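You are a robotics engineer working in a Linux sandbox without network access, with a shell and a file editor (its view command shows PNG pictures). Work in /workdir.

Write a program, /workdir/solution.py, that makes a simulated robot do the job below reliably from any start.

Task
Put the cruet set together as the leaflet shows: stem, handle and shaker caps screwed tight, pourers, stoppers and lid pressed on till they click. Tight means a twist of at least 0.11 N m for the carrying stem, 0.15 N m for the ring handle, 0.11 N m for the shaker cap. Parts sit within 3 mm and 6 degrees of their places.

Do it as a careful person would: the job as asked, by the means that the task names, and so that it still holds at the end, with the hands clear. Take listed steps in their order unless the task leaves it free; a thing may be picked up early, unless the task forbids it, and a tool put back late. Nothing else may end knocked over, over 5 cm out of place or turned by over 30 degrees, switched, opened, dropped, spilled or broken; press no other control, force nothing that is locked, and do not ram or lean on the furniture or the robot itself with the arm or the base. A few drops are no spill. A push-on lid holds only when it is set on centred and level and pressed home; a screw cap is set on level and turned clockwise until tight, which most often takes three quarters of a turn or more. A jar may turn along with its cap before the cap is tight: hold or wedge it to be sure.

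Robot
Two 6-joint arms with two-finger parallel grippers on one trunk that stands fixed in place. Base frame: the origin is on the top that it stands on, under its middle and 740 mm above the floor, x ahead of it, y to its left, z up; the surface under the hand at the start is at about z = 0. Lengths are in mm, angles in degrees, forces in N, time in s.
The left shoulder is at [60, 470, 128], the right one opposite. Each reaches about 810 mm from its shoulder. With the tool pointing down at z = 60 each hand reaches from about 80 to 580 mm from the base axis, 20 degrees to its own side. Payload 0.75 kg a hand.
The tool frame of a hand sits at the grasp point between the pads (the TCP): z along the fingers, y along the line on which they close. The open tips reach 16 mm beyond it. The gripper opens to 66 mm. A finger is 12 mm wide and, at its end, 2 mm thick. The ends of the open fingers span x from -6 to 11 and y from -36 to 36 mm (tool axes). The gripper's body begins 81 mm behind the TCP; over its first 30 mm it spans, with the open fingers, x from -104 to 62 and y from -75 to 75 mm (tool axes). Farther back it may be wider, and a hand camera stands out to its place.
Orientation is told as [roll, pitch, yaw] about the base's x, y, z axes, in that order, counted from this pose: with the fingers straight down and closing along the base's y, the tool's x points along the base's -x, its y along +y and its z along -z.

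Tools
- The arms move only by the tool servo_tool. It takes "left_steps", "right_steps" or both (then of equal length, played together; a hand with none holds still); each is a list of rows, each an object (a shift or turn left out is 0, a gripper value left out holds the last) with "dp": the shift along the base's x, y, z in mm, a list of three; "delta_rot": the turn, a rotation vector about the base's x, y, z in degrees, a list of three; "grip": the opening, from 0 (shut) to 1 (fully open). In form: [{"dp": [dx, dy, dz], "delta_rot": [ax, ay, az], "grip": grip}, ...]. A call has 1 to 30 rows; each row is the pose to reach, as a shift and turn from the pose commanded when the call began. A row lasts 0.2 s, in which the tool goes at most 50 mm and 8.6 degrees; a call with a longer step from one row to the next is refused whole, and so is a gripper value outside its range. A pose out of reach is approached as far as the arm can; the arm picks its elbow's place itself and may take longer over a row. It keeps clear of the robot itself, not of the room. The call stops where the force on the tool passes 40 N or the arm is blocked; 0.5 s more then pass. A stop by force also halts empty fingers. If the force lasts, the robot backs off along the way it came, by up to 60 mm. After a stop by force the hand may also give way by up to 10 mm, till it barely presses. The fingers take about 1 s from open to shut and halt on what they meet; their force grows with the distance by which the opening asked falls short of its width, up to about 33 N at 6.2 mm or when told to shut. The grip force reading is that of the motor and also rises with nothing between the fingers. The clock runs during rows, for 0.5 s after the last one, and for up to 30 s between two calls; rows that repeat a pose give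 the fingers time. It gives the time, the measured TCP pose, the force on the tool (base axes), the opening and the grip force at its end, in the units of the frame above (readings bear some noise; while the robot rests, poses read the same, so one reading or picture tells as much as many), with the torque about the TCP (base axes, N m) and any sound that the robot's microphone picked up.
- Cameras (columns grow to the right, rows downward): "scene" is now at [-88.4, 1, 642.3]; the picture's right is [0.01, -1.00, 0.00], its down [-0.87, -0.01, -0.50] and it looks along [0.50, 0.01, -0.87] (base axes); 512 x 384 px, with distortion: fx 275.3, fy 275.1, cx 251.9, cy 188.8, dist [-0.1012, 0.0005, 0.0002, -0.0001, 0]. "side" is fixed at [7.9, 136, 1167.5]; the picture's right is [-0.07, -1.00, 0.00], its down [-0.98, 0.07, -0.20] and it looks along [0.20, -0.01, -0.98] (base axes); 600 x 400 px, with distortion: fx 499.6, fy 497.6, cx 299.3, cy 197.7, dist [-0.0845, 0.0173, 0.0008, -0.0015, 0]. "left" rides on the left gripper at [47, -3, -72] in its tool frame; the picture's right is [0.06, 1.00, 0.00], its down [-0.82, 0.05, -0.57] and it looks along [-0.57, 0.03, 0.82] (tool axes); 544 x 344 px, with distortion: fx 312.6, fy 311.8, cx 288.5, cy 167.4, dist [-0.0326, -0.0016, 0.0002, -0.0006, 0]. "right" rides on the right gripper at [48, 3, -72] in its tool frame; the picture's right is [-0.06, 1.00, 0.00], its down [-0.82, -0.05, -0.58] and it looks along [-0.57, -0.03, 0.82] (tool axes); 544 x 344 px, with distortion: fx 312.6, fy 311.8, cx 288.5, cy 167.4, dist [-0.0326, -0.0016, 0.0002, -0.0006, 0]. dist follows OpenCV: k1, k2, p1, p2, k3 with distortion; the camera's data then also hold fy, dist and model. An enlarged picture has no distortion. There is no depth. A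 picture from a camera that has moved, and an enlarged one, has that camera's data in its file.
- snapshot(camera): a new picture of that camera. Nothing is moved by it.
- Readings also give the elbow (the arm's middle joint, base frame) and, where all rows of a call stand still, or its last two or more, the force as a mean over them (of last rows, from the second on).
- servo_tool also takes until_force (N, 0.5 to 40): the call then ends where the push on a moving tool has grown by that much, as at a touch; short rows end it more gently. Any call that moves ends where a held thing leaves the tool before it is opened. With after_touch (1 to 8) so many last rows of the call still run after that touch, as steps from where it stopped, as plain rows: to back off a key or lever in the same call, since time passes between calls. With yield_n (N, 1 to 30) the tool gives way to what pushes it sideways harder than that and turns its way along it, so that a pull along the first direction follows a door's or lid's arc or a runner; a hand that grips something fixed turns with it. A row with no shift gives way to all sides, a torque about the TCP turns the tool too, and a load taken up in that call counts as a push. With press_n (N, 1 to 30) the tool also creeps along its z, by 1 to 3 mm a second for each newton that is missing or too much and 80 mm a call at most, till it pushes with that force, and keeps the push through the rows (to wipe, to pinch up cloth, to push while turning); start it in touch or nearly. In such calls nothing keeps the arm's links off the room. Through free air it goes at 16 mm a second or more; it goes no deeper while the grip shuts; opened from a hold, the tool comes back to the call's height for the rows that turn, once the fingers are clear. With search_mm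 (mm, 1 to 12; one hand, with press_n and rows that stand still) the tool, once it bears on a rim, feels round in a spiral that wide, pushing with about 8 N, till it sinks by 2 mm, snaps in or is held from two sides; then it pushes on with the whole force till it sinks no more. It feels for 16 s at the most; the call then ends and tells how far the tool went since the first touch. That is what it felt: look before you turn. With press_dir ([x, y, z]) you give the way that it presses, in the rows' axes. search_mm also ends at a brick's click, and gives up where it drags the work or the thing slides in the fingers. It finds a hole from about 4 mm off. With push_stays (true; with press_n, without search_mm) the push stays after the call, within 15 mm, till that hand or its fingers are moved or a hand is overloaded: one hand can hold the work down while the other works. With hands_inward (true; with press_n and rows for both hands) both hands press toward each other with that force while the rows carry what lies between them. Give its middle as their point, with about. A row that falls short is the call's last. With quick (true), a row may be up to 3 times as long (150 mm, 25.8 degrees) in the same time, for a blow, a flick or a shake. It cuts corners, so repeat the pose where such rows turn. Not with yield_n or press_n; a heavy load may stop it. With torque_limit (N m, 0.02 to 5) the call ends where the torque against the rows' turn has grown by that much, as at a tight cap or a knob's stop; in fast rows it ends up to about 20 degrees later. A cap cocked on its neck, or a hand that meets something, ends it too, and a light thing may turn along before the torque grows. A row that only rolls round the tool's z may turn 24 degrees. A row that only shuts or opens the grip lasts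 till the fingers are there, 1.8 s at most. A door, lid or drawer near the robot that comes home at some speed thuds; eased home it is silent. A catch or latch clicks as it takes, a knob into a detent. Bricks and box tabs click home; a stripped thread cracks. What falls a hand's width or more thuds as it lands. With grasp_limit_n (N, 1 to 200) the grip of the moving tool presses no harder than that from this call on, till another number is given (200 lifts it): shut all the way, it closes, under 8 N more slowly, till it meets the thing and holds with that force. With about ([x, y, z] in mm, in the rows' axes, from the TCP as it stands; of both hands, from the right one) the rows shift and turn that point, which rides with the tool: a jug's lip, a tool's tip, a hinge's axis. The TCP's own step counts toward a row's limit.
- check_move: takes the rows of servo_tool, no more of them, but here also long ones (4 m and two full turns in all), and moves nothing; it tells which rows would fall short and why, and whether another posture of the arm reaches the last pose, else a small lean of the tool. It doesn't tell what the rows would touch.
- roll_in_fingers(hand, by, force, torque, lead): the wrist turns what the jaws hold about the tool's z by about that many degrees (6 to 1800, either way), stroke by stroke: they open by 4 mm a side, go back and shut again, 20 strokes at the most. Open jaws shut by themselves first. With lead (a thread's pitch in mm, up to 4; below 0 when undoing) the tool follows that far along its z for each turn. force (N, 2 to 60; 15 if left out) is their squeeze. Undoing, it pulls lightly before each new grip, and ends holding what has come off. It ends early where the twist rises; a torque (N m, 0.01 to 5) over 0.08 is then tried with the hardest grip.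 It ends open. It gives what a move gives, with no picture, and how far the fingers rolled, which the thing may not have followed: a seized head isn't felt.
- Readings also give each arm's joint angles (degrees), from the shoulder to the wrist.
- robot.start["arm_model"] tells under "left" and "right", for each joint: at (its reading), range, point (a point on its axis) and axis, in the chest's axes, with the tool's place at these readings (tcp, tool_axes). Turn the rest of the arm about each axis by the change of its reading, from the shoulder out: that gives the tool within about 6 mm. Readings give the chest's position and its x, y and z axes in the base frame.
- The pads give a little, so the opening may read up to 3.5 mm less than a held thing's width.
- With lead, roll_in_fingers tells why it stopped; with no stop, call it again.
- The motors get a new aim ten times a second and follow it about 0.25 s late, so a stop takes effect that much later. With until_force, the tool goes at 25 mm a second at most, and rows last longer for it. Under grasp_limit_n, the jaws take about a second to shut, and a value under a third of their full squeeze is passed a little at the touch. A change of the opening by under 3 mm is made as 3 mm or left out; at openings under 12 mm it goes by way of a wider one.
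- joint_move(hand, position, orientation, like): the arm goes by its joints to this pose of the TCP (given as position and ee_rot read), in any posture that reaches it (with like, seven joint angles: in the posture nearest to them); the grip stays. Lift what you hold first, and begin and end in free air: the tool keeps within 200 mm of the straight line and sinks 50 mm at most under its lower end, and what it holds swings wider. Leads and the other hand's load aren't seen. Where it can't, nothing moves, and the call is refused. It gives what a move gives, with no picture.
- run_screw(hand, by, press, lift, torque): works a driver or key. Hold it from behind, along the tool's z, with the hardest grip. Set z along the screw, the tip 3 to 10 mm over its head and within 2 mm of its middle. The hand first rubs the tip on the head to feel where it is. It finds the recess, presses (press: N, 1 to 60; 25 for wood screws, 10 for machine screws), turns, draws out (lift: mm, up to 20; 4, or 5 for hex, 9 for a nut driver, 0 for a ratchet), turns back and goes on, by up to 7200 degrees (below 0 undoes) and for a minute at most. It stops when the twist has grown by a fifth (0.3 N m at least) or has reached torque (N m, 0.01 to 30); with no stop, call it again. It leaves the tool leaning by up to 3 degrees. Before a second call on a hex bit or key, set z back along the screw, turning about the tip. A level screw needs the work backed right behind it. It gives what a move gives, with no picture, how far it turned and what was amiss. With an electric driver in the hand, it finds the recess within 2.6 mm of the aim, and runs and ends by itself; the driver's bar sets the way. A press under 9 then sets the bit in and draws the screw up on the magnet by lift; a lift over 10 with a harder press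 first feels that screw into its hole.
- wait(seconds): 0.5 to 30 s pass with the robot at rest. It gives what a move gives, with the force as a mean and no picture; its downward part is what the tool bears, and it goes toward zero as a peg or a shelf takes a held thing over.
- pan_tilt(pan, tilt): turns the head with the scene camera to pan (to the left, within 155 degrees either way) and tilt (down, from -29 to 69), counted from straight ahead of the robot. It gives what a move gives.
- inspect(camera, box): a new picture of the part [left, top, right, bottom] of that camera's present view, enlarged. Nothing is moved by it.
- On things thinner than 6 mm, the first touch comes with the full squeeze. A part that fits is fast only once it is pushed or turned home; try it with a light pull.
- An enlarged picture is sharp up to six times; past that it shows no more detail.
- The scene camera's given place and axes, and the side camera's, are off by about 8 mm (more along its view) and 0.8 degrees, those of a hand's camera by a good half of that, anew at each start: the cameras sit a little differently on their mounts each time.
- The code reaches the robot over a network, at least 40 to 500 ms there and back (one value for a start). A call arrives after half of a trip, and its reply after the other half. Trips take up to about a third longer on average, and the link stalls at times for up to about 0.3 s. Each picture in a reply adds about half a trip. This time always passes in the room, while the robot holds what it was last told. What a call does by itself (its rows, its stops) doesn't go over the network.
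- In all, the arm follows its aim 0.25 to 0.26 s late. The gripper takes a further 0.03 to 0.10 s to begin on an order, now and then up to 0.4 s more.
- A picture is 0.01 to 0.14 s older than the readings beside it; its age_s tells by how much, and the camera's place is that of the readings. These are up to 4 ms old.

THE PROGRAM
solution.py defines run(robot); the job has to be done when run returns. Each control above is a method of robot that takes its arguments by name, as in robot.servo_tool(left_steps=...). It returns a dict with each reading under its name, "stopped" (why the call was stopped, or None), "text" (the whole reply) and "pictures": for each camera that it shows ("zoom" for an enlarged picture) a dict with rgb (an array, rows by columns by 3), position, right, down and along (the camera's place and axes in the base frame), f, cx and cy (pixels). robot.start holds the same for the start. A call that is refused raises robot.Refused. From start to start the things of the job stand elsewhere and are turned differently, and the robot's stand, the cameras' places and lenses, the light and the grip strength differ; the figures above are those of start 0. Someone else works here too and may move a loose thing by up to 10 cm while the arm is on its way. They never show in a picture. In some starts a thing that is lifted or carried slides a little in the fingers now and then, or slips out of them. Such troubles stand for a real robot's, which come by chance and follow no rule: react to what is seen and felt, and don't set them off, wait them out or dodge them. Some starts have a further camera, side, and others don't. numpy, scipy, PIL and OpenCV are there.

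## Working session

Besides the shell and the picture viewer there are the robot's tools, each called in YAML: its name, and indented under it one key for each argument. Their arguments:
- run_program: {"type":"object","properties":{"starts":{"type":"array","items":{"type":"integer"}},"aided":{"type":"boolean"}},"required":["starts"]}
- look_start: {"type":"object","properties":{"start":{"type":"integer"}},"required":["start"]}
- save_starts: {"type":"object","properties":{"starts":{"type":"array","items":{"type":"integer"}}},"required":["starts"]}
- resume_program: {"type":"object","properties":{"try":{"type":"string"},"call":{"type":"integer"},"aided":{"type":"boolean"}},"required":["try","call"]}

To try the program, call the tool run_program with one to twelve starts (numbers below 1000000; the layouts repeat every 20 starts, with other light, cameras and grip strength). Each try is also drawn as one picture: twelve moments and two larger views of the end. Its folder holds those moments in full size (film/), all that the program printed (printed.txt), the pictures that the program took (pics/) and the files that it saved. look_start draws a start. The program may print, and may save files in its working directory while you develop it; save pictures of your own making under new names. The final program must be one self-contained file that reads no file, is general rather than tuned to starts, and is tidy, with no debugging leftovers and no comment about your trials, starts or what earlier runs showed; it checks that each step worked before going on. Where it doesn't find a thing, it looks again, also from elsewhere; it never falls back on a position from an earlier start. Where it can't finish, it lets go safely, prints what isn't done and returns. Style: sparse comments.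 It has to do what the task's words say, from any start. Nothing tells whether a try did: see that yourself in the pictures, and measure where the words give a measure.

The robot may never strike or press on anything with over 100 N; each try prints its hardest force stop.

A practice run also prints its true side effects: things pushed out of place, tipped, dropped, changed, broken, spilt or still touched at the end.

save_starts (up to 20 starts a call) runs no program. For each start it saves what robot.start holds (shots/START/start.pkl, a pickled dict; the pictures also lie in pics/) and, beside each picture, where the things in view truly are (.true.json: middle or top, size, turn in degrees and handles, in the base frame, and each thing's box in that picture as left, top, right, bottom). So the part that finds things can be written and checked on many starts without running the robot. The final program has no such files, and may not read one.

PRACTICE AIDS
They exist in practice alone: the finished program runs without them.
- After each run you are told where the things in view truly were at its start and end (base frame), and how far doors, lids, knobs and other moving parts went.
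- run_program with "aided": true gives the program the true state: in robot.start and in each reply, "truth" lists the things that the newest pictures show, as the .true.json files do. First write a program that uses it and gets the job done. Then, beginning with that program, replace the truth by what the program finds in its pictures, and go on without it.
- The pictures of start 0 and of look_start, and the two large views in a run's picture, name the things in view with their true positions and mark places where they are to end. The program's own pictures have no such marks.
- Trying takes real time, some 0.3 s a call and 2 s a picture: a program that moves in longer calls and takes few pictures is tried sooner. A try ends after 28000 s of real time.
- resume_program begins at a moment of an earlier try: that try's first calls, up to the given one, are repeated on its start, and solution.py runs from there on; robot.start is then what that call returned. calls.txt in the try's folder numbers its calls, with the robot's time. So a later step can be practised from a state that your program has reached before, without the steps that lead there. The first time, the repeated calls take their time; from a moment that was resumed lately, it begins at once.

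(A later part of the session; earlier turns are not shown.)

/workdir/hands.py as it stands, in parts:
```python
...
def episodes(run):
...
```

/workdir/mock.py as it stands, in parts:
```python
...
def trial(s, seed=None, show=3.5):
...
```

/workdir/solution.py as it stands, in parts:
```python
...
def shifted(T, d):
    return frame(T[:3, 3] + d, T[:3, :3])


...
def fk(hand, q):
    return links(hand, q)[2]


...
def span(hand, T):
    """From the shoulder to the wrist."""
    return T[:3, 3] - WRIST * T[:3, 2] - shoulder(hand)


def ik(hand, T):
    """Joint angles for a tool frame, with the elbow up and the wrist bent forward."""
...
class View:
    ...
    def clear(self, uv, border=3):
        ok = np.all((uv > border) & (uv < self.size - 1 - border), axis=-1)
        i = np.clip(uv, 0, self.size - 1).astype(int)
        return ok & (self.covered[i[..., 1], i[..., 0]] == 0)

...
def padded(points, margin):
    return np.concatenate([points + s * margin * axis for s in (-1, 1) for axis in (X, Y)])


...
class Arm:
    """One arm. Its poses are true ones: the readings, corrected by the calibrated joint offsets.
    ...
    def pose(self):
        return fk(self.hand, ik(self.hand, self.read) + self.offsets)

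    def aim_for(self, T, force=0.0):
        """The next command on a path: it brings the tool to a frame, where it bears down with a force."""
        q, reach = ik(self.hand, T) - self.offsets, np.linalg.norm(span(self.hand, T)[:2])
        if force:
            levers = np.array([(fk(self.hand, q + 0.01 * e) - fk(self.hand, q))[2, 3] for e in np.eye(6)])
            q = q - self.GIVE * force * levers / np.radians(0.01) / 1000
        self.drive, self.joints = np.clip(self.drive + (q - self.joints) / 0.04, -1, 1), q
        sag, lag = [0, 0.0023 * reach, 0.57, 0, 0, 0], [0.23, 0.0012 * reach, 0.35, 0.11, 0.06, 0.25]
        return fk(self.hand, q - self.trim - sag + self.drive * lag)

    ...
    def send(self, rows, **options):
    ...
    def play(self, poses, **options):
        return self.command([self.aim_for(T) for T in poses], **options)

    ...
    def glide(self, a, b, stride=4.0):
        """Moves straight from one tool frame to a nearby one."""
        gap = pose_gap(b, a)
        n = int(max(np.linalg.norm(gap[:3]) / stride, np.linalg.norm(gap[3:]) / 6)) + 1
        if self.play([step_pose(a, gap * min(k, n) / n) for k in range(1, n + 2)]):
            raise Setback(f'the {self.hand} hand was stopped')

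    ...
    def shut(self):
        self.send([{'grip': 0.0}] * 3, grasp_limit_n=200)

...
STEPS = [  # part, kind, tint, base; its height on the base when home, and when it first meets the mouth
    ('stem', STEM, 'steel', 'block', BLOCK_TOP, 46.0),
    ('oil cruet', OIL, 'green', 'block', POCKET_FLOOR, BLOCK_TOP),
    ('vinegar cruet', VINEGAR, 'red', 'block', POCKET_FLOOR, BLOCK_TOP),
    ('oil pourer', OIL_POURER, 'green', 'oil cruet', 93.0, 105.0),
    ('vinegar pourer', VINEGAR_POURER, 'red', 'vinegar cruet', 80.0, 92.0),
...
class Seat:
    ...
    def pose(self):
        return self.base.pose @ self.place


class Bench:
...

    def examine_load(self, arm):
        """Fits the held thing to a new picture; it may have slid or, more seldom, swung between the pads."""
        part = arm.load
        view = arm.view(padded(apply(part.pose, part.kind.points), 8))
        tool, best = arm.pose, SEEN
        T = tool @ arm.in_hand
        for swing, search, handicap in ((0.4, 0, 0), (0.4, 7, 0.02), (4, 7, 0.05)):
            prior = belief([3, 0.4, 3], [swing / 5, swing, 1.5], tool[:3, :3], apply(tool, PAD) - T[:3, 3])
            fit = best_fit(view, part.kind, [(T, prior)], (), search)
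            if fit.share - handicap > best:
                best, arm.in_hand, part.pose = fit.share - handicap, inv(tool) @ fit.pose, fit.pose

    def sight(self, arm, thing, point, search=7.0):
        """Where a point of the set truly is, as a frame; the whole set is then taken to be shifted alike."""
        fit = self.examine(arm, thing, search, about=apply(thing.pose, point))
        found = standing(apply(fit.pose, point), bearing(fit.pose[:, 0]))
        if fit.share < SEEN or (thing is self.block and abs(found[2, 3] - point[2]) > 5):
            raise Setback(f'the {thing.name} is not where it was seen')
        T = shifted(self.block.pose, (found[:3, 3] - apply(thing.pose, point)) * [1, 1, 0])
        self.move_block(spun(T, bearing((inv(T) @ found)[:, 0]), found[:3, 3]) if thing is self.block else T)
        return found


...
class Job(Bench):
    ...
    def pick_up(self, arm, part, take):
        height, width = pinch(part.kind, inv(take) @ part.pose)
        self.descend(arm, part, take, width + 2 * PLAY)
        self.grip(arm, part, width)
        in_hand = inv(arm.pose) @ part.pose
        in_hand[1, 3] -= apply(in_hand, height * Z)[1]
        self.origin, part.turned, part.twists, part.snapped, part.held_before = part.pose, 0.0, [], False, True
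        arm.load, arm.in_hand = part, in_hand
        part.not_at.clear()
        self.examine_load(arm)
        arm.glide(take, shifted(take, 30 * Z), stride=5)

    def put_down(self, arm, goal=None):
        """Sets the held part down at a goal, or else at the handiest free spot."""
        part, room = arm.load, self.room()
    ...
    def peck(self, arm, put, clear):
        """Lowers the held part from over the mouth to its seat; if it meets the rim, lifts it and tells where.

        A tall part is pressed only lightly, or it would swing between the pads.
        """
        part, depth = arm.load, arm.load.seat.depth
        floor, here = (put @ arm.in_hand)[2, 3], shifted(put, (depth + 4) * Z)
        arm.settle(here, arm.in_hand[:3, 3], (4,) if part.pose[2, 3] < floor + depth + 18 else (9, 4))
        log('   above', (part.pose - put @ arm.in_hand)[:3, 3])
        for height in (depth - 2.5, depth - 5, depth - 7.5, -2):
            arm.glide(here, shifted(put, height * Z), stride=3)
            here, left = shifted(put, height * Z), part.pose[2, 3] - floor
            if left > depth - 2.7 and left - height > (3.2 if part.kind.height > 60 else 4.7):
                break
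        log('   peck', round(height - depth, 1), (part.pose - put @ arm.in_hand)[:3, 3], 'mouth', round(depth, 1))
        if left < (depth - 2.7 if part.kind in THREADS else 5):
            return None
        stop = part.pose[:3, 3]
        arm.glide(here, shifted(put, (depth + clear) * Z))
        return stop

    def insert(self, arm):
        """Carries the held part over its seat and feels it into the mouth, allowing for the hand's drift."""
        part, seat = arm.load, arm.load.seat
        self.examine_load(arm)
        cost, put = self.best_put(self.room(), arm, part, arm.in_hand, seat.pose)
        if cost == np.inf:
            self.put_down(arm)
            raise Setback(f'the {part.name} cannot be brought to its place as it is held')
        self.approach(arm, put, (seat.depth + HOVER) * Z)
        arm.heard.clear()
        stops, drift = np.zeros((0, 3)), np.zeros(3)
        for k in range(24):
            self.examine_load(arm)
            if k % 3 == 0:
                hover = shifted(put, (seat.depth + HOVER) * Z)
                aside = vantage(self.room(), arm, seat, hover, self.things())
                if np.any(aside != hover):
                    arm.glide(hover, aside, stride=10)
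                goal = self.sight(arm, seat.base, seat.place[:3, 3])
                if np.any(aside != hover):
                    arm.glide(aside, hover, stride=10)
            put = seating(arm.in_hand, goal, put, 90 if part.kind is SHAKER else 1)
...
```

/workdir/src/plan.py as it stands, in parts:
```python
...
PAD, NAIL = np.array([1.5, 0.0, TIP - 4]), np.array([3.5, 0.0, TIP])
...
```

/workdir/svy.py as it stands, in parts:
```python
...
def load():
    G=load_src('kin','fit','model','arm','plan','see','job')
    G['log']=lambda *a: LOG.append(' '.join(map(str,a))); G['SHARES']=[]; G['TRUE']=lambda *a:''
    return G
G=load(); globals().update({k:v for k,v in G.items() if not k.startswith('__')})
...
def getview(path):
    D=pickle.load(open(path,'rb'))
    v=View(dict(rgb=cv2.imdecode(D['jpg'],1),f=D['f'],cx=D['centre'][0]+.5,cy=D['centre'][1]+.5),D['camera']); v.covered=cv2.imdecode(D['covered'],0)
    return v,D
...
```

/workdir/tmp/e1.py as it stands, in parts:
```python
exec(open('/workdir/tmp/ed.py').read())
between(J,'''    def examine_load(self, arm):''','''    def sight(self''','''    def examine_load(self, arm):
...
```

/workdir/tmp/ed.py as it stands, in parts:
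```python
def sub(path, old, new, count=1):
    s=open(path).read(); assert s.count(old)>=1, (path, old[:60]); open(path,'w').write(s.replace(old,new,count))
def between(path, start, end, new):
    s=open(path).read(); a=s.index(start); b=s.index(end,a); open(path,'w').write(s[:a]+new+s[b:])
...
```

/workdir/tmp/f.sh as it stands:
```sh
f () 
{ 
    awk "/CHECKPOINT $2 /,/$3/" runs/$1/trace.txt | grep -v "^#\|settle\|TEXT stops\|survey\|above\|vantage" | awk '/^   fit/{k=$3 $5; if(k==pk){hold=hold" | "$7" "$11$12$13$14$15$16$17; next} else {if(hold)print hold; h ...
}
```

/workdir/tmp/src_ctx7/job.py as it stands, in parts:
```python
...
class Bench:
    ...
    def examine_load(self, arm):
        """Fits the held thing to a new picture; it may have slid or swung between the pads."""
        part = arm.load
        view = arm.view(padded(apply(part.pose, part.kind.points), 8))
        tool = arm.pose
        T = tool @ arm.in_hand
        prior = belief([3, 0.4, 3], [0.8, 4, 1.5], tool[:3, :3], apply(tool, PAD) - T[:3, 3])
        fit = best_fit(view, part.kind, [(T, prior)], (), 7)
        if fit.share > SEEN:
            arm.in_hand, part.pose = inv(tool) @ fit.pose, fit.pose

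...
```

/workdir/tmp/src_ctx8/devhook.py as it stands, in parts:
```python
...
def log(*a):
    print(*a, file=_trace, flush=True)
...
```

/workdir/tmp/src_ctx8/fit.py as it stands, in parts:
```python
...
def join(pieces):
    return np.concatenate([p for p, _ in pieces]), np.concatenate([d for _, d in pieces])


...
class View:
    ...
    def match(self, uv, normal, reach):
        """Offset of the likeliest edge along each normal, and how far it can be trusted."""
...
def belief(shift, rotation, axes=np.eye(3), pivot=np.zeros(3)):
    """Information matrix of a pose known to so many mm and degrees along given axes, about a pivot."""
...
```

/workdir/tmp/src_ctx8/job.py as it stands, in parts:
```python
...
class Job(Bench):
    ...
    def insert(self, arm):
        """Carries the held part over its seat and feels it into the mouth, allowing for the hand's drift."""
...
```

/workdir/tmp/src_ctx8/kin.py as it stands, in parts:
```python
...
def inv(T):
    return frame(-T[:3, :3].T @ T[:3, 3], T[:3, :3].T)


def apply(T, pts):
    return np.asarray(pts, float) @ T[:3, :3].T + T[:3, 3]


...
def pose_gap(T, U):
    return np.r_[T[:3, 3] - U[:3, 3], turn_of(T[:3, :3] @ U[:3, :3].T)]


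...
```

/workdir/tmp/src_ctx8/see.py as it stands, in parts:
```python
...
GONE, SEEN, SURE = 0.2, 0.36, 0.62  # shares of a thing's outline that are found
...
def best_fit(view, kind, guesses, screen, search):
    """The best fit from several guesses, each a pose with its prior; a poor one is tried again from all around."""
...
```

```bash
cd /workdir && cat > tmp/ih.py <<'EOF'
import sys,re,pickle,glob
sys.path.insert(0,'/workdir')
from svy import *
from hands import episodes, D as DD
RUNS=[p.split('/')[-1] for p in sorted(glob.glob('/workdir/runs/02[67]_start*'))]
np.set_printoptions(precision=1, suppress=True, linewidth=200)
def scheme(view,kind,tool,in_hand,mode,knocked):
    T=tool@in_hand; pad=apply(tool,PAD)-T[:3,3]
    slid,both=(belief([3,0.4,3],[s/5,s,1.5],tool[:3,:3],pad) for s in (0.4,4))
    swung=both+belief([0.3,0.3,99],99,pivot=pad)
    H={'old':[(both,7,0)],'mid':[(slid,0,0),(slid,7,.02),(both,7,.05)],'new':[(swung if knocked else slid,0,0),(slid,7,.03),(both,7,.05)]}[mode]
    return max(((best_fit(view,kind,[(T,p)],(),s),h,i) for i,(p,s,h) in enumerate(H)),key=lambda p:p[0].share-p[1])
rows=[]
K=int(os.environ.get('K',0))
for run in RUNS[K::2]:
    S=pickle.load(open(f'/workdir/runs/{run}/cp_stem.pkl','rb'))
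    for e in episodes(run):
        if e['pecks']<4: continue
        kind=G[e['kind']]; res={}
        fits=e['fits'][::3] if run.startswith('027') else e['fits']
        d0=DD(run,fits[0])
        mounts=[a[1] for a in S['arms']]
        mount=min(mounts,key=lambda m:abs(apply(inv(d0['camera']@inv(m))@d0['guess'],kind.grip_height*Z)[1]))
        for mode in ('old','mid','new'):
            ih=inv(d0['camera']@inv(mount))@d0['guess']; tr=[]
            for i,n in enumerate(fits[:16]):
                v,d=getview(f'/workdir/runs/{run}/fits/{n:03d}.pkl'); tool=v.camera@inv(mount)
                f,h,w=scheme(v,kind,tool,ih,mode,n>e['first'])
                if f.share-h>SEEN: ih=inv(tool)@f.pose
                tr.append((f.share,ih,w,n>e['first']))
            res[mode]=tr
        rows.append((run,e['name'],e['lean'],e['pecks'],res,tool))
pickle.dump(rows,open(f'/workdir/tmp/ih{K}.pkl','wb'))
EOF
(K=0 timeout 550 python3 - < tmp/ih.py & K=1 timeout 550 python3 - < tmp/ih.py; wait)
cat > tmp/ih2.py <<'EOF'
import sys,pickle
sys.path.insert(0,'/workdir')
from svy import *
np.set_printoptions(precision=1, suppress=True, linewidth=200)
rows=sum((pickle.load(open(f'/workdir/tmp/ih{K}.pkl','rb')) for K in (0,1)),[])
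for run,name,lean,pecks,res,tool in sorted(rows,key=lambda r:r[1].split()[-1]):
    out=[]; big=False
    for m in ('old','mid','new'):
        tr=res[m]; k0=max(i for i,t in enumerate(tr) if not t[3])
        g=pose_gap(tool@tr[-1][1],tool@tr[k0][1]); big|=np.linalg.norm(g[:2])>0.7
        out.append(f"{m} {np.mean([t[0] for t in tr[k0:]]):.2f} d{np.linalg.norm(g[:2]):.1f} z{g[2]:+.1f} t{np.linalg.norm(g[3:5]):.1f}")
    if big: print(run[:3],run[-3:],f'{name:16}',lean,pecks,' | '.join(out),''.join(str(t[2]) for t in res['new']))
EOF
python3 - < tmp/ih2.py
```

```text
026 227 oil cruet        10 72 old 0.70 d1.3 z-0.5 t1.0 | mid 0.70 d0.1 z+0.0 t0.1 | new 0.70 d0.1 z+0.0 t0.1 0000000000000000
026 227 oil cruet        20 16 old 0.66 d0.9 z-0.1 t0.5 | mid 0.66 d0.7 z-0.1 t0.4 | new 0.66 d0.7 z-0.1 t0.4 0000000000000000
026 234 oil cruet        10 36 old 0.68 d1.0 z-2.7 t0.5 | mid 0.67 d1.2 z-2.7 t0.6 | new 0.67 d1.2 z-2.7 t0.6 0000000000000000
027 254 lid              5 4 old 0.78 d1.3 z+0.5 t5.9 | mid 0.77 d1.3 z+0.6 t6.1 | new 0.78 d1.4 z+0.7 t6.3 000000
026 224 pot              15 4 old 0.75 d4.1 z-0.1 t3.8 | mid 0.75 d3.9 z-0.1 t3.7 | new 0.75 d4.1 z-0.0 t3.9 000000
027 243 pot              5 4 old 0.76 d2.7 z-0.0 t2.5 | mid 0.75 d2.6 z-0.1 t2.4 | new 0.76 d2.7 z-0.1 t2.5 000000
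027 255 ring             5 6 old 0.70 d3.4 z+0.3 t6.3 | mid 0.67 d0.6 z+0.1 t0.1 | new 0.69 d0.3 z+0.1 t1.4 00000000
026 234 pepper shaker    20 16 old 0.64 d0.9 z+0.2 t0.9 | mid 0.63 d0.8 z+0.1 t0.8 | new 0.64 d1.0 z+0.1 t1.0 0000000000000000
026 236 salt shaker      30 11 old 0.79 d2.1 z+0.1 t2.9 | mid 0.78 d2.0 z+0.1 t2.9 | new 0.79 d2.1 z+0.1 t3.0 0000000000000000
026 224 salt shaker      15 4 old 0.74 d0.7 z+0.1 t0.9 | mid 0.74 d0.7 z+0.1 t1.0 | new 0.74 d0.7 z+0.2 t1.1 000000
027 259 salt shaker      15 6 old 0.72 d0.8 z+0.0 t0.9 | mid 0.72 d0.1 z-0.0 t0.1 | new 0.72 d0.5 z+0.0 t0.5 00000000
026 234 stem             10 4 old 0.71 d2.2 z+0.1 t2.0 | mid 0.71 d2.4 z+0.7 t0.9 | new 0.73 d2.5 z+0.7 t2.5 000000
027 245 stem             5 12 old 0.69 d10.4 z+0.5 t10.1 | mid 0.68 d8.8 z-3.1 t5.4 | new 0.69 d10.7 z+1.0 t11.5 00000000000000
026 224 stem             15 4 old 0.81 d4.8 z+0.1 t4.6 | mid 0.79 d4.6 z-0.1 t3.1 | new 0.81 d5.0 z+0.3 t5.5 000000
027 243 stem             0 5 old 0.77 d0.7 z-0.0 t1.4 | mid 0.73 d0.6 z+0.5 t0.0 | new 0.77 d0.7 z+0.2 t0.8 0000000
027 259 stem             15 9 old 0.68 d10.2 z+0.8 t10.1 | mid 0.65 d9.6 z+0.3 t7.7 | new 0.67 d10.3 z+1.0 t11.1 00000000000
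```

```bash
cd /workdir && . tmp/f.sh; for r in 024 026 027; do grep -h "^   peck" runs/${r}_start*/trace.txt | wc -l;  grep -h "^   seated" runs/${r}_start*/trace.txt | wc -l; done; f 027_start259 oil_stopper CHECKPOINT.vin 150 | grep -v "^   fit.*STOPPER" | head -90
```

```text
299
151
455
152
340
169
CHECKPOINT oil_stopper call 441 t 649.6
SURVEY call 448 t 653.8 cpu 2.6 unknown [] off [('vinegar stopper', '<vinegar stopper 317,-280 z2-22 y87 t90 err [-5.6 -0.9 -0. ]>')]
CHOOSE oil stopper left 0.9 0.9 10 [275.6 206.6  28.5  -0.    0.  -10. ]  False
   options [(0.74, 1), (0.74, 1), (0.39, -80), (0.39, -60), (0.37, 80), (0.25, -100)]
   found [-1.2 -0.5 -2.2  0.   0.   0. ] <oil stopper 278,206 z4-26 y-95 t0 err [-2.9  0.2 -2.3]>
   fit 137 OIL_POURER call 462 share 0.60 n 310 moved [ 0.3  1.9 -0.3 -0.1  0.3  1.5] at [317.2  -4.3 105.7]
   aim [0. 0. 0.] [0. 0. 0.] [317.3  -4.3 128.8]
   peck -7.5 [ 0.3 -1.5 13.1] mouth 14.2
   aim [-0.2  1.   0. ] [ 0.2 -0.8  0. ] [317.3  -4.3 128.8]
   peck -7.5 [ 0.7  0.2 13. ] mouth 14.2
   aim [-0.6  0.4  0. ] [ 0.4 -0.4  0. ] [317.3  -4.3 128.8]
   peck -7.5 [-0.8 -1.3 13.1] mouth 14.2
   fit 147 OIL_POURER call 487 share 0.59 n 300 moved [-0.  -0.1 -0.1 -0.   0.3  1.9] at [317.3  -4.4 105.9]
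   aim [-0.1  0.6  0. ] [ 0.1 -0.6  0. ] [317.4  -4.4 129. ]
   peck -7.5 [ 1.5 -0.8 13. ] mouth 14.2
   aim [-0.6  0.9  0. ] [ 0.3 -0.7  0. ] [317.4  -4.4 129. ]
   peck -7.5 [ 0.5 -1.  13. ] mouth 14.2
   aim [-1.1  1.5  0. ] [ 0.4 -0.7  0. ] [317.4  -4.4 129. ]
   peck -7.5 [ 1.2 -1.7 12.9] mouth 14.2
   fit 157 OIL_POURER call 515 share 0.58 n 293 moved [ 0.4  0.1 -0.3 -0.1  0.3 -2.2] at [317.8  -4.3 105.7]
   aim [-1.7  1.9  0. ] [ 0.5 -0.9  0. ] [317.9  -4.3 128.8]
   peck -7.5 [ 0.3 -0.5 13. ] mouth 14.2
   aim [0.8 1.8 0. ] [ 0.5 -0.8  0. ] [317.9  -4.3 128.8]
   peck -7.5 [-1.1 -0.8 12.7] mouth 14.2
   aim [1.5 1.8 0. ] [ 0.3 -0.8  0. ] [317.9  -4.3 128.8]
   peck -7.5 [ 0.6 -0.4 12.8] mouth 14.2
   fit 167 OIL_POURER call 545 share 0.59 n 284 moved [-0.  -0.2 -0.2 -0.1  0.3  2. ] at [317.9  -4.5 105.8]
   aim [1.7 0.  0. ] [ 0.3 -0.8  0. ] [318.   -4.5 128.9]
   peck -7.5 [-0.4 -1.  12.6] mouth 14.2
   aim [0.7 1.6 0. ] [ 0.3 -0.8  0. ] [318.   -4.5 128.9]
   peck -7.5 [ 0.3 -1.7 13.2] mouth 14.2
   aim [ 0.5 -2.1  0. ] [ 0.3 -0.9  0. ] [318.   -4.5 128.9]
   peck -7.5 [ 0.7 -2.1 13.1] mouth 14.2
   fit 177 OIL_POURER call 575 share 0.60 n 315 moved [ 0.1 -0.2 -0.3 -0.1  0.3 -2.1] at [318.2  -4.7 105.7]
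   aim [2.7 0.7 0. ] [ 0.3 -1.   0. ] [318.3  -4.6 128.8]
   peck -7.5 [-0.2 -0.4 12.8] mouth 14.2
   aim [ 2.3 -0.8  0. ] [ 0.2 -0.9  0. ] [318.3  -4.6 128.8]
   peck -7.5 [-0.4 -1.4 13.1] mouth 14.2
   aim [0.3 4.2 0. ] [ 0.2 -1.   0. ] [318.3  -4.6 128.8]
   peck -7.5 [ 0.3 -0.9 13.1] mouth 14.2
   fit 187 OIL_POURER call 602 share 0.56 n 275 moved [-0.1  0.4 -0.2 -0.   0.3  2.4] at [318.2  -4.3 105.8]
   aim [0.5 2.  0. ] [ 0.2 -1.   0. ] [318.3  -4.3 128.9]
   peck -7.5 [-0.5 -2.  12.6] mouth 14.2
   aim [0.6 2.3 0. ] [ 0.2 -1.   0. ] [318.3  -4.3 128.9]
   peck -7.5 [ 0.8 -1.3 12.9] mouth 14.2
   aim [-2.   4.3  0. ] [ 0.2 -1.   0. ] [318.3  -4.3 128.9]
   peck -7.5 [ 0.8 -1.5 12.9] mouth 14.2
   fit 197 OIL_POURER call 634 share 0.56 n 258 moved [-0.3 -0.1 -0.2 -0.1  0.3 -2.9] at [318.   -4.3 105.8]
   aim [-1.7 -1.9  0. ] [ 0.2 -1.1  0. ] [318.1  -4.3 128.9]
   peck -7.5 [ 1.4 -2.5 12.9] mouth 14.2
   aim [-3.5  2.4  0. ] [ 0.3 -1.1  0. ] [318.1  -4.3 128.9]
   peck -7.5 [ 0.8 -1.2 13.2] mouth 14.2
   aim [-2.6 -1.6  0. ] [ 0.3 -1.1  0. ] [318.1  -4.3 128.9]
   peck -7.5 [ 0.9 -1.1 12.9] mouth 14.2
   fit 207 OIL_POURER call 662 share 0.59 n 310 moved [-0.  -0.1 -0.2 -0.   0.2 -1.2] at [318.1  -4.4 105.8]
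   aim [3.4 0.1 0. ] [ 0.3 -1.1  0. ] [318.2  -4.4 128.9]
   peck -7.5 [-0.4 -0.5 12.7] mouth 14.2
   aim [3.7 2.9 0. ] [ 0.3 -1.1  0. ] [318.2  -4.4 128.9]
   peck -7.5 [ 0.2 -1.1 13.1] mouth 14.2
   aim [-4.3 -0.4  0. ] [ 0.3 -1.1  0. ] [318.2  -4.4 128.9]
   peck -7.5 [ 1.5 -1.6 12.7] mouth 14.2
SETBACK the oil stopper does not go into its place
SURVEY call 700 t 928.3 cpu 2.0 unknown [] off [('vinegar stopper', '<vinegar stopper 317,-280 z2-22 y87 t90 err [-5.6 -0.9 -0. ]>')]
   fit 220 OIL_POURER call 704 share 0.68 n 257 moved [ 0.9  1.3 -0.1 -0.3  0.3 -3.2] at [317.9  -5.  105.9]
   aim [0. 0. 0.] [0. 0. 0.] [318.1  -4.8 129. ]
   peck -16.2 [ 0.3 -0.6  0.1] mouth 14.2
   seated oil stopper pecks 1 [0. 0.] [ 0.3 -0.6  0.1] [-0.  0.  1.]
   placed oil stopper 0.66 [-0.7 -0.2  0.9] <oil stopper 320,-6 z130-152 y-123 t0 err [-2.6  1.  -0.3]> <oil pourer 320,-7 z106-143 y165 t0 err [-1.9 
PRESS oil stopper 1.8 right [90.  0. -5.]
   press 5 [-1.5  0.1  1.2  0.  -0.1  0.1] [-0.3, 3.0, 8.0]  
     TEXT heard: snap
   press 10 [-0.9 -0.1  0.7 -0.  -0.3  0.3] [4.1, 10.0, 13.8]  {'snap'}
CHECKPOINT vinegar_stopper call 732 t 977.2
```

```bash
cd /workdir && awk '/CHECKPOINT salt_shaker/,/CHECKPOINT pepper_sh/' runs/027_start257/trace.txt | grep -v "settle\|TEXT stops\|   survey\|above\|vantage\|   fit" | cut -c1-250 | head -50
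```

```text
CHECKPOINT salt_shaker call 415 t 725.6
#416 t=730.4 servo_tool right n=20 [[-148.9, -434.0, 52.3], [0.2, -1.6, 39.6]]  -> p=[247.6, -534.9, 239.0] r=[1.4, 0.9, -18.6] F=[6.0, -0.4, 4.1] M=[-0.03, -0.07, -0.07] w=0.0 g=25.3 
SURVEY call 422 t 730.4 cpu 2.2 unknown [] off [('salt shaker', '<salt shaker 295,265 z4-66 y-90 t0 err [4.3 3.6 0. ]>'), ('pepper shaker', '<pepper shaker 294,-360 z4-66 y-90 t0 err [ 5.9 -0.5 -0.1]>')]
CHOOSE salt shaker left 1.4 1.4 15 [303.9 268.7  58.6   1.    0.   15. ]  False
#423 t=737.8 servo_tool left n=13 [[54.4, -275.1, -139.2], [-3.3, 15.8, -18.9]]  -> p=[301.5, 262.1, 101.2] r=[-2.0, 16.2, 0.2] F=[-5.4, 5.2, -0.1] M=[0.01, 0.05, -0.14] w=0.0 g=25.8 
#424 t=739.5 servo_tool left n=1 [1.0]  -> p=[301.4, 261.3, 100.6] r=[-2.1, 16.4, 0.3] F=[-6.5, 4.0, -1.8] M=[-0.09, -0.02, 0.02] w=63.4 g=0.0 
   found [-2.7 -0.6 -1.4  0.   0.  -1. ] <salt shaker 295,265 z4-66 y-90 t0 err [ 1.6  3.  -1.4]>
#426 t=741.0 servo_tool left n=1 [0.6]  -> p=[301.8, 261.5, 100.6] r=[-2.0, 16.3, 0.3] F=[-3.0, 2.9, 0.4] M=[-0.02, 0.12, -0.07] w=42.2 g=0.0 
#427 t=742.3 servo_tool left n=3 [[-5.7, 1.5, -16.4], [0.3, 0.5, -1.4]]  -> p=[299.5, 262.4, 88.2] r=[-2.2, 16.1, -0.3] F=[1.4, 0.1, 3.3] M=[0.11, 0.02, 0.07] w=42.2 g=0.0 
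#428 t=743.8 servo_tool left n=4 [[-0.4, 0.4, -23.4], [0.2, 0.3, -0.2]]  -> p=[299.6, 262.5, 64.5] r=[-1.8, 16.2, -0.7] F=[0.2, 0.0, 3.9] M=[0.15, 0.05, 0.06] w=42.2 g=0.0 
#429 t=745.1 servo_tool left n=3 [[1.4, 2.2, -5.0], [-0.0, 0.1, 0.6]]  -> p=[298.8, 263.5, 59.9] r=[-1.9, 16.5, -0.9] F=[0.4, -1.1, 3.5] M=[0.11, 0.06, 0.03] w=42.2 g=0.1 
#430 t=746.6 servo_tool left n=3 [0.0]  -> p=[298.5, 263.5, 59.8] r=[-2.0, 16.6, -0.6] F=[1.2, 0.2, 7.1] M=[-0.06, 0.06, -0.04] w=33.0 g=32.6 
#432 t=749.2 servo_tool left n=7 [[1.6, -3.5, 37.7], [-0.6, -1.2, -0.3]]  -> p=[297.8, 263.6, 88.0] r=[-1.6, 16.6, -0.6] F=[3.0, -0.8, -5.8] M=[0.0, -0.01, -0.05] w=33.0 g=33.0 
#434 t=752.2 servo_tool left n=28 [[-9.3, -253.1, 23.7], [-2.3, -5.4, -165.5]]  -> p=[292.8, 196.4, 143.1] r=[-2.9, 3.5, -33.8] F=[1.3, -1.5, 0.6] M=[0.09, 0.05, -0.02] w=0.0 g=24.7 STOP
     TEXT stopped in row 7 (left hand): the held thing left the tool; the commanded pose is now the measured one
SETBACK the salt shaker has slipped out of the fingers
#435 t=753.3 servo_tool left n=1 [0.2]  -> p=[292.3, 196.0, 143.1] r=[-3.1, 3.6, -33.8] F=[-0.2, -0.6, 0.6] M=[0.07, -0.04, 0.04] w=9.9 g=0.1 
#436 t=754.2 joint_move left n=1 []  -> p=[292.1, 196.6, 143.1] r=[-3.1, 3.7, -33.8] F=[-4.1, 3.6, -1.4] M=[0.07, 0.06, 0.08] w=9.9 g=0.1 
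#437 t=755.3 servo_tool right n=1 [0.2]  -> p=[246.1, -534.9, 237.4] r=[1.3, 1.0, -18.7] F=[-0.1, 1.1, -0.4] M=[-0.08, -0.07, -0.05] w=9.9 g=0.2 
#438 t=759.2 servo_tool left n=16 [[-46.4, 340.2, 95.1], [0.8, -3.1, 52.6]]  -> p=[249.8, 533.7, 242.8] r=[-2.1, 0.2, 18.6] F=[3.6, 2.0, 3.3] M=[-0.09, 0.07, -0.02] w=9.9 g=0.0 
   seek salt shaker 0.34 (array([309.9, 259.9,   4. ]), array([0., 0., 1.])) <salt shaker 323,277 z4-38 y163 t90 err [-13.1 -17.1  14. ]>
   seek salt shaker 0.54 (array([317.3, 251. ,  19.9]), array([0.3, 0.9, 0. ])) <salt shaker 323,277 z4-38 y163 t90 err [ 4.2  3.3 -0.7]>
SURVEY call 444 t 759.2 cpu 13.8 unknown [] off [('salt shaker', '<salt shaker 323,277 z4-38 y163 t90 err [ 4.2  3.3 -0.7]>'), ('pepper shaker', '<pepper shaker 294,-360 z4-66 y-90 t0 err [ 5.9 -0.5 -0.1]>')]
CHOOSE salt shaker left 10.3 10.3 58 [ 332.8  296.5   31.9 -108.8    0.   -31.3]  False
#445 t=780.4 servo_tool left n=24 [[85.9, -244.3, -163.0], [-25.7, -31.6, -123.2]]  -> p=[335.6, 292.2, 80.4] r=[1.3, -33.2, -109.4] F=[1.3, 0.5, 2.5] M=[0.07, 0.09, 0.01] w=9.9 g=0.1 
#446 t=781.9 servo_tool left n=1 [1.0]  -> p=[333.3, 292.4, 78.9] r=[0.8, -33.2, -109.4] F=[-0.4, 0.5, 0.8] M=[0.07, -0.03, -0.08] w=63.4 g=0.2 
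   options [(0.5, 71), (0.49, 65), (0.29, 81), (0.28, -118), (0.25, 1), (0.24, 161)]
   found [-2.4 -2.5 -1.8 -0.2  0.1 -0.8] <salt shaker 323,277 z4-38 y163 t90 err [ 2.2  0.7 -2.6]>
#448 t=785.9 servo_tool left n=1 [0.6]  -> p=[333.0, 292.3, 78.6] r=[0.6, -33.3, -109.4] F=[-3.0, 0.4, 1.8] M=[0.09, -0.03, -0.01] w=42.2 g=0.0 
#449 t=787.1 servo_tool left n=3 [[-1.4, -2.6, -14.2], [-0.2, 0.0, -0.7]]  -> p=[334.6, 289.7, 66.4] r=[1.5, -33.2, -110.0] F=[1.0, -0.2, 3.6] M=[0.06, 0.06, 0.0] w=42.2 g=0.1 
#450 t=788.9 servo_tool left n=5 [[-0.4, -0.3, -27.0], [-0.0, 0.5, 0.1]]  -> p=[333.3, 288.8, 39.6] r=[0.6, -33.7, -110.0] F=[1.0, -0.4, 3.3] M=[0.06, 0.09, -0.04] w=42.2 g=0.1 
#451 t=790.1 servo_tool left n=3 [[0.6, 0.6, -5.2], [0.1, -0.1, 0.4]]  -> p=[334.4, 289.5, 34.2] r=[0.6, -33.3, -109.5] F=[1.0, 0.1, 4.7] M=[0.0, 0.09, 0.01] w=42.2 g=0.1 
#452 t=791.7 servo_tool left n=3 [0.0]  -> p=[333.9, 289.2, 33.8] r=[0.8, -33.5, -109.7] F=[1.9, 0.4, 5.1] M=[0.14, 0.14, -0.04] w=33.0 g=32.9 
#454 t=794.4 servo_tool left n=8 [[3.6, -1.0, 37.1], [-0.3, -1.0, -0.0]]  -> p=[332.3, 289.7, 61.6] r=[0.4, -33.5, -109.0] F=[-0.3, 0.2, -5.8] M=[-0.03, -0.12, -0.01] w=33.0 g=33.1 
#456 t=801.3 servo_tool left n=27 [[-53.4, -279.5, 38.2], [64.3, -66.2, -41.0]]  -> p=[285.9, 11.2, 101.0] r=[-1.6, 55.8, -165.2] F=[-0.9, 5.6, 0.9] M=[0.13, 0.07, 0.1] w=33.0 g=33.4 
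   aim [0. 0. 0.] [0. 0. 0.] [296.9   9.4  13.2]
#459 t=803.5 servo_tool left n=3 [[-0.3, 1.7, -14.1], [0.5, 0.1, 0.0]]  -> p=[285.4, 11.0, 90.6] r=[-1.4, 55.8, -164.9] F=[-0.1, -0.7, 2.3] M=[0.05, 0.03, 0.09] w=33.0 g=32.5 
#460 t=804.6 servo_tool left n=2 [[0.6, 0.3, -4.5], [0.3, -0.4, -0.2]]  -> p=[285.8, 11.6, 86.3] r=[-1.7, 56.1, -165.4] F=[-0.2, -1.6, 1.7] M=[0.12, 0.11, 0.05] w=33.0 g=32.5 
#461 t=805.7 servo_tool left n=2 [[0.2, -0.1, -4.0], [0.1, -0.1, 0.0]]  -> p=[285.6, 11.9, 80.9] r=[-2.0, 56.1, -165.7] F=[0.3, 2.5, 1.8] M=[0.07, 0.08, 0.04] w=33.0 g=32.9 
#462 t=806.8 servo_tool left n=2 [[1.0, -2.4, 3.9], [-0.6, -0.2, 0.2]]  -> p=[285.7, 12.1, 80.6] r=[-2.3, 56.3, -165.7] F=[-1.5, 8.5, -0.6] M=[0.01, 0.16, -0.01] w=33.0 g=32.7 
#463 t=807.9 servo_tool left n=2 [[1.2, -0.2, 10.4], [-1.2, -0.2, -0.0]]  -> p=[286.2, 11.3, 82.2] r=[-1.9, 56.4, -165.4] F=[-0.2, 1.3, -5.0] M=[-0.11, 0.1, -0.04] w=33.0 g=33.2 
#464 t=809.4 servo_tool left n=4 [[-0.1, 2.9, -19.2], [1.7, 0.2, 0.0]]  -> p=[286.5, 11.2, 77.9] r=[-1.5, 56.6, -165.3] F=[-0.2, -0.3, 2.0] M=[-0.07, 0.06, -0.03] w=33.0 g=33.0 
#465 t=810.7 servo_tool left n=2 [[1.1, 1.0, -3.1], [-0.0, 0.2, 0.3]]  -> p=[286.5, 11.7, 77.4] r=[-1.7, 56.7, -165.4] F=[-1.7, 1.4, 4.6] M=[0.07, 0.13, -0.14] w=33.0 g=33.3 
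   peck -5.0 [ 0.6  0.1 21.1] mouth 22.0
#466 t=812.6 servo_tool left n=6 [[0.9, -2.4, 30.6], [-1.4, -0.1, -0.2]]  -> p=[286.6, 11.4, 86.9] r=[-2.7, 56.7, -166.2] F=[-0.2, -0.9, -6.4] M=[-0.15, -0.04, -0.09] w=33.0 g=32.7 
   aim [-1. -0.  0.] [0.3 0.  0. ] [296.9   9.4  13.2]
#468 t=814.2 servo_tool left n=2 [[-5.1, 0.3, -7.3], [0.3, 0.0, -0.3]]  -> p=[285.7, 10.8, 85.4] r=[-2.3, 56.5, -166.0] F=[3.2, -12.8, -3.1] M=[0.12, -0.05, -0.03] w=33.0 g=32.6 
#469 t=815.3 servo_tool left n=2 [[-0.5, 1.0, -12.2], [0.8, 0.2, 0.1]]  -> p=[285.0, 11.5, 83.0] r=[-1.6, 56.4, -165.2] F=[1.1, -3.6, 1.7] M=[0.11, -0.09, -0.01] w=33.0 g=33.6 
#470 t=816.8 servo_tool left n=4 [[1.6, 0.5, -7.5], [0.2, -0.2, 0.1]]  -> p=[285.0, 11.1, 78.1] r=[-1.2, 56.3, -165.0] F=[-0.2, -2.7, 3.0] M=[0.12, 0.05, 0.05] w=33.0 g=33.2 
#471 t=817.9 servo_tool left n=2 [[1.2, 0.5, -2.4], [0.0, -0.0, 0.1]]  -> p=[285.3, 11.2, 77.7] r=[-1.1, 56.4, -164.9] F=[-1.0, -0.4, 5.8] M=[0.05, 0.19, -0.03] w=33.0 g=33.0 
```

View /workdir/runs/027_start257/film.png

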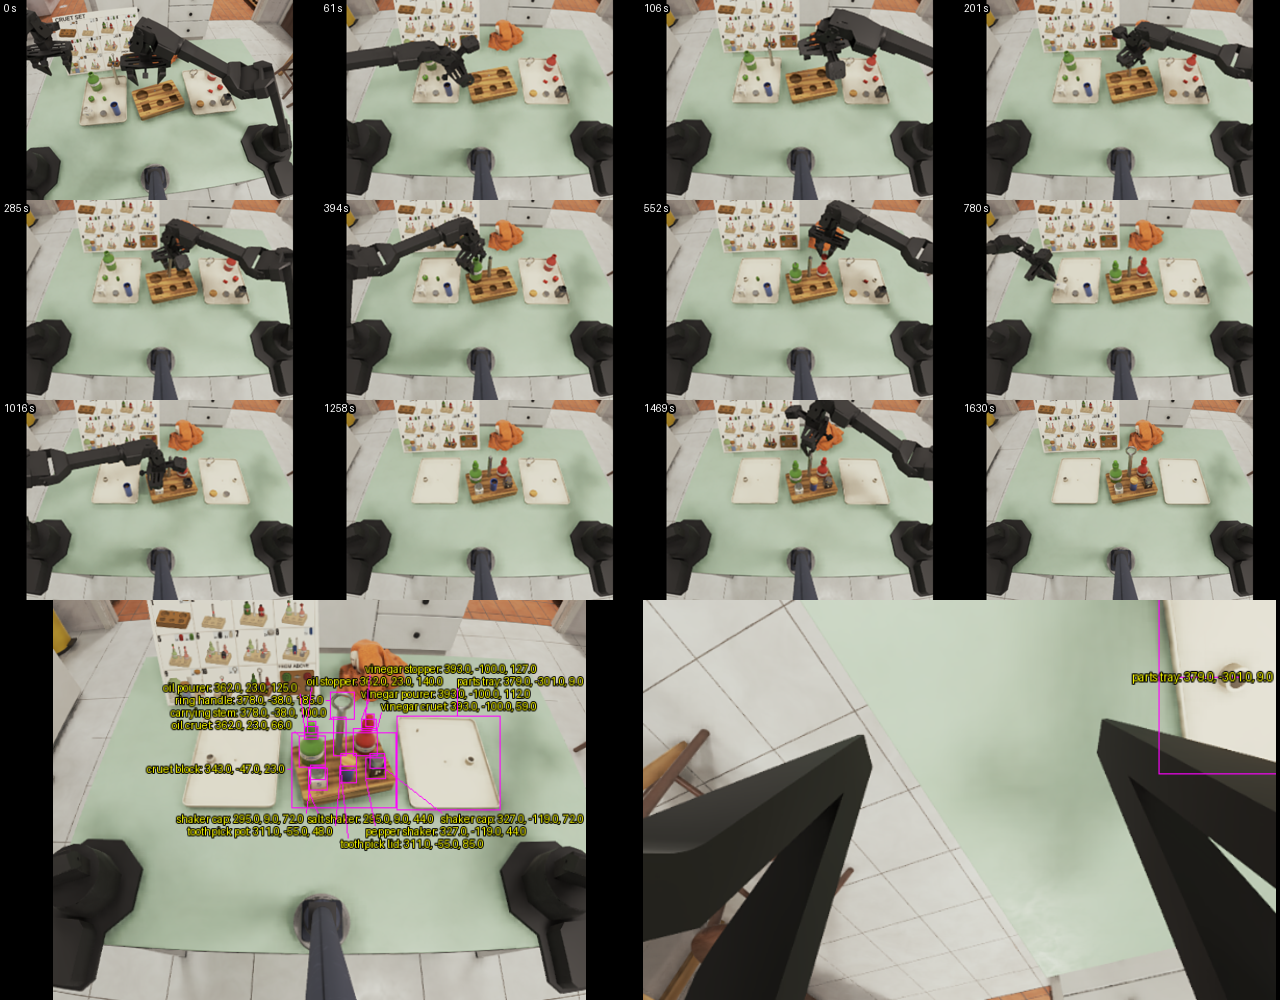

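```bash
cd /workdir && grep -B4 -A1 "held thing left" runs/0{20,21,22,23,24,26,27}_start*/trace.txt 2>/dev/null | grep -v "   fit" | cut -c1-220; cat > tmp/sl.py <<'EOF'
import re,glob,numpy as np
np.set_printoptions(precision=1, suppress=True, linewidth=200)
for p in sorted(glob.glob('/workdir/runs/02[467]_start*/trace.txt')):
    out=[]; found=False; seen=set()
    for l in open(p):
        if l.startswith('CHOOSE'): name=re.match(r'CHOOSE (.*?) (left|right)',l)[1]; found=False; k=0
        elif l.startswith('   found'): found=True; kind=None
        elif l.startswith('   seated') or l.startswith('   peck'): found=False
        elif l.startswith('   fit') and found:
            w=l.split(); kind=kind or w[2]
            if w[2]==kind:
                k+=w[4] not in seen; m=np.array(re.findall(r'\[(.*?)\]',l)[0].split(),float)
                if np.linalg.norm(m[:3])>2.8 and w[4] not in seen and k>1: out.append(f'{name}#{k} {m}')
                seen.add(w[4])
    if out: print(p.split('/')[-2],'; '.join(out))
EOF
python3 - < tmp/sl.py
```

```text
runs/024_start186/trace.txt-#437 t=654.8 servo_tool left n=8 [[0.9, -3.8, 36.0], [-0.9, -0.4, -0.2]]  -> p=[192.7, 248.8, 87.2] r=[-0.4, 17.0, -175.3] F=[-1.7, 0.4, -6.7] M=[-0.13, -0.11, 0.05] w=33.0 g=32.6 
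runs/024_start186/trace.txt-#439 t=657.6 servo_tool left n=20 [[45.0, -225.1, 35.5], [-0.7, -0.3, -4.5]]  -> p=[258.1, 138.9, 145.1] r=[12.1, 28.4, -171.2] F=[0.5, -1.3, 0.1] M=[0.0, 0.03, -0.07] w=0.0 g=22.9 STOP
runs/024_start186/trace.txt:     TEXT stopped in row 6 (left hand): the held thing left the tool; the commanded pose is now the measured one
runs/024_start186/trace.txt-SETBACK the salt shaker has slipped out of the fingers
--
runs/027_start257/trace.txt-#434 t=752.2 servo_tool left n=28 [[-9.3, -253.1, 23.7], [-2.3, -5.4, -165.5]]  -> p=[292.8, 196.4, 143.1] r=[-2.9, 3.5, -33.8] F=[1.3, -1.5, 0.6] M=[0.09, 0.05, -0.02] w=0.0 g=24.7 STOP
runs/027_start257/trace.txt:     TEXT stopped in row 7 (left hand): the held thing left the tool; the commanded pose is now the measured one
runs/027_start257/trace.txt-SETBACK the salt shaker has slipped out of the fingers
024_start181 salt shaker#3 [ 3.3  0.5 -1.3  0.5 -3.8 -0.5]
024_start184 pot#2 [ 5.2 -3.6 -1.2 -2.8 -4.1 -0. ]; pot#3 [ 6.  -0.1  1.7 -0.  -4.9  0.1]
024_start189 ring#5 [-3.8 -1.2 -1.1 -1.2  5.  -3.2]
024_start190 vinegar cruet#2 [ 0.7  3.8 -0.   2.5 -0.5 -0.1]; pepper cap#3 [ 0.2  0.  -3.5 -0.3 -0.3  0.1]
024_start196 oil cruet#3 [ 1.4  0.7 -4.5 -0.  -0.2  0. ]
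024_start198 stem#2 [ 1.5  2.1 -3.3  1.9 -1.4  0.1]
024_start199 salt shaker#3 [-0.5  0.2 -4.   0.   0.5 -0.8]
026_start224 oil cruet#2 [ 1.   2.   4.7  2.1 -1.  -0.2]
026_start227 oil cruet#2 [ 1.8  2.7  0.6  2.4 -1.9  0.1]; pot#2 [ 5.5  0.3 -0.9  0.2 -4.4  0.1]; pot#3 [ 5.  -1.9  1.3 -1.6 -4.  -0.3]
026_start235 oil pourer#3 [-0.1 -0.1 -2.9  0.1  0.4  0.1]; pot#2 [ 4.1 -0.4 -0.6 -0.3 -3.3 -0.2]
026_start238 oil cruet#3 [ 0.   0.6 -4.6  0.4  0.2 -0.2]
027_start247 pepper shaker#3 [ 1.   0.3 -4.7  0.4 -1.  -0.3]
027_start254 vinegar pourer#3 [-0.2  0.3 -3.1  0.3  0.5 -0.2]
027_start257 oil pourer#3 [-0.   0.  -3.4  0.1  0.  -0.3]
```

```bash
cd /workdir && cat > tmp/e2.py <<'EOF'
exec(open('/workdir/tmp/ed.py').read())
between(J,'''    def examine_load(self, arm):''','''    def sight(self''','''    def examine_load(self, arm, knocked=False):
        """Fits the held thing to a new picture; it may have slid between the pads, or swung when it was knocked."""
        part = arm.load
        view = arm.view(padded(apply(part.pose, part.kind.points), 8))
        tool, best = arm.pose, SEEN
        T = tool @ arm.in_hand
        pad = apply(tool, PAD) - T[:3, 3]
        slid, both = (belief([3, 0.4, 3], [swing / 5, swing, 1.5], tool[:3, :3], pad) for swing in (0.4, 4))
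        swung = both + belief([0.3, 0.3, 99], 99, pivot=pad)
        for prior, search, handicap in ((swung if knocked else slid, 0, 0), (slid, 7, 0.03), (both, 7, 0.05)):
            fit = best_fit(view, part.kind, [(T, prior)], (), search)
            if fit.share - handicap > best:
                best, arm.in_hand, part.pose = fit.share - handicap, inv(tool) @ fit.pose, fit.pose

''')
sub(J,'''        stop = part.pose[:3, 3]
        arm.glide(here, shifted(put, (depth + clear) * Z))
        return stop
''','''        tool = arm.pose
        arm.glide(here, shifted(put, (depth + clear) * Z))
        self.examine_load(arm, knocked=True)
        return (tool @ arm.in_hand)[:3, 3]
''')
sub(J,'''        arm.heard.clear()
        stops, drift = np.zeros((0, 3)), np.zeros(3)
        for k in range(24):
            self.examine_load(arm)
''','''        self.examine_load(arm)
        arm.heard.clear()
        stops, drift = np.zeros((0, 3)), np.zeros(3)
        for k in range(24):
''')
sub(A,'''        q, reach = ik(self.hand, T) - self.offsets, np.linalg.norm(span(self.hand, T)[:2])
        if force:
            levers = np.array([(fk(self.hand, q + 0.01 * e) - fk(self.hand, q))[2, 3] for e in np.eye(6)])
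            q = q - self.GIVE * force * levers / np.radians(0.01) / 1000
''','''        q, reach = ik(self.hand, T), np.linalg.norm(span(self.hand, T)[:2])
        levers = np.array([(fk(self.hand, q + 0.01 * e) - fk(self.hand, q))[2, 3] for e in np.eye(6)]) if force else 0
        q = q - self.offsets - self.GIVE * force * levers / np.radians(0.01) / 1000
''')
EOF
python3 - < tmp/e2.py
cat > exp/drop.py <<'EOF'

_start = int(os.getcwd().split('start')[-1])
_rng = np.random.default_rng(_start)
_names = [s[0] for s in STEPS]
DROPS = {_names[(_start + k) % 14] for k in (0, 3, 6, 10)}
log('DROPS', DROPS)
_follow = Arm.follow
def follow(self, postures):
    if self.load and self.load.name in DROPS:
        DROPS.discard(self.load.name)
        path = [T for a, b in zip(postures, postures[1:]) for T in between(self.hand, a, b, 20.0, 7.5)]
        n = int(_rng.integers(1, 5))
        self.play(path[:n])
        log('DROP', self.load.name, n, self.load.pose[:3, 3])
        self.send([{'grip': min(1.0, (self.width + 14) / 66)}] * 4)
        self.shut()
    _follow(self, postures)
Arm.follow = follow
EOF
python3 build.py src/devhook.py exp/drop.py && python3 - <<'EOF'
import sys; sys.path.insert(0,'/workdir')
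import os; os.system('cd /workdir && cp solution.py tmp/dropbuild.py && python3 build.py src/devhook.py')
import mock; mock.trial(3,None,7)
os.system('cd /workdir && cp tmp/dropbuild.py solution.py')
EOF
```

```text
2057 lines
2039 lines
3 None t=1016 calls=533 pics=229 cpu=13 vinegar pourer(r,68) 11; vinegar stopper(r,83) 12; salt shaker(l,15) 14  VIA [200. 180.] (direct 15.7); SCREW salt cap 7.0 l lean -8 [170]; SCREW pepper cap 6.7 r lean -8 [210]
```

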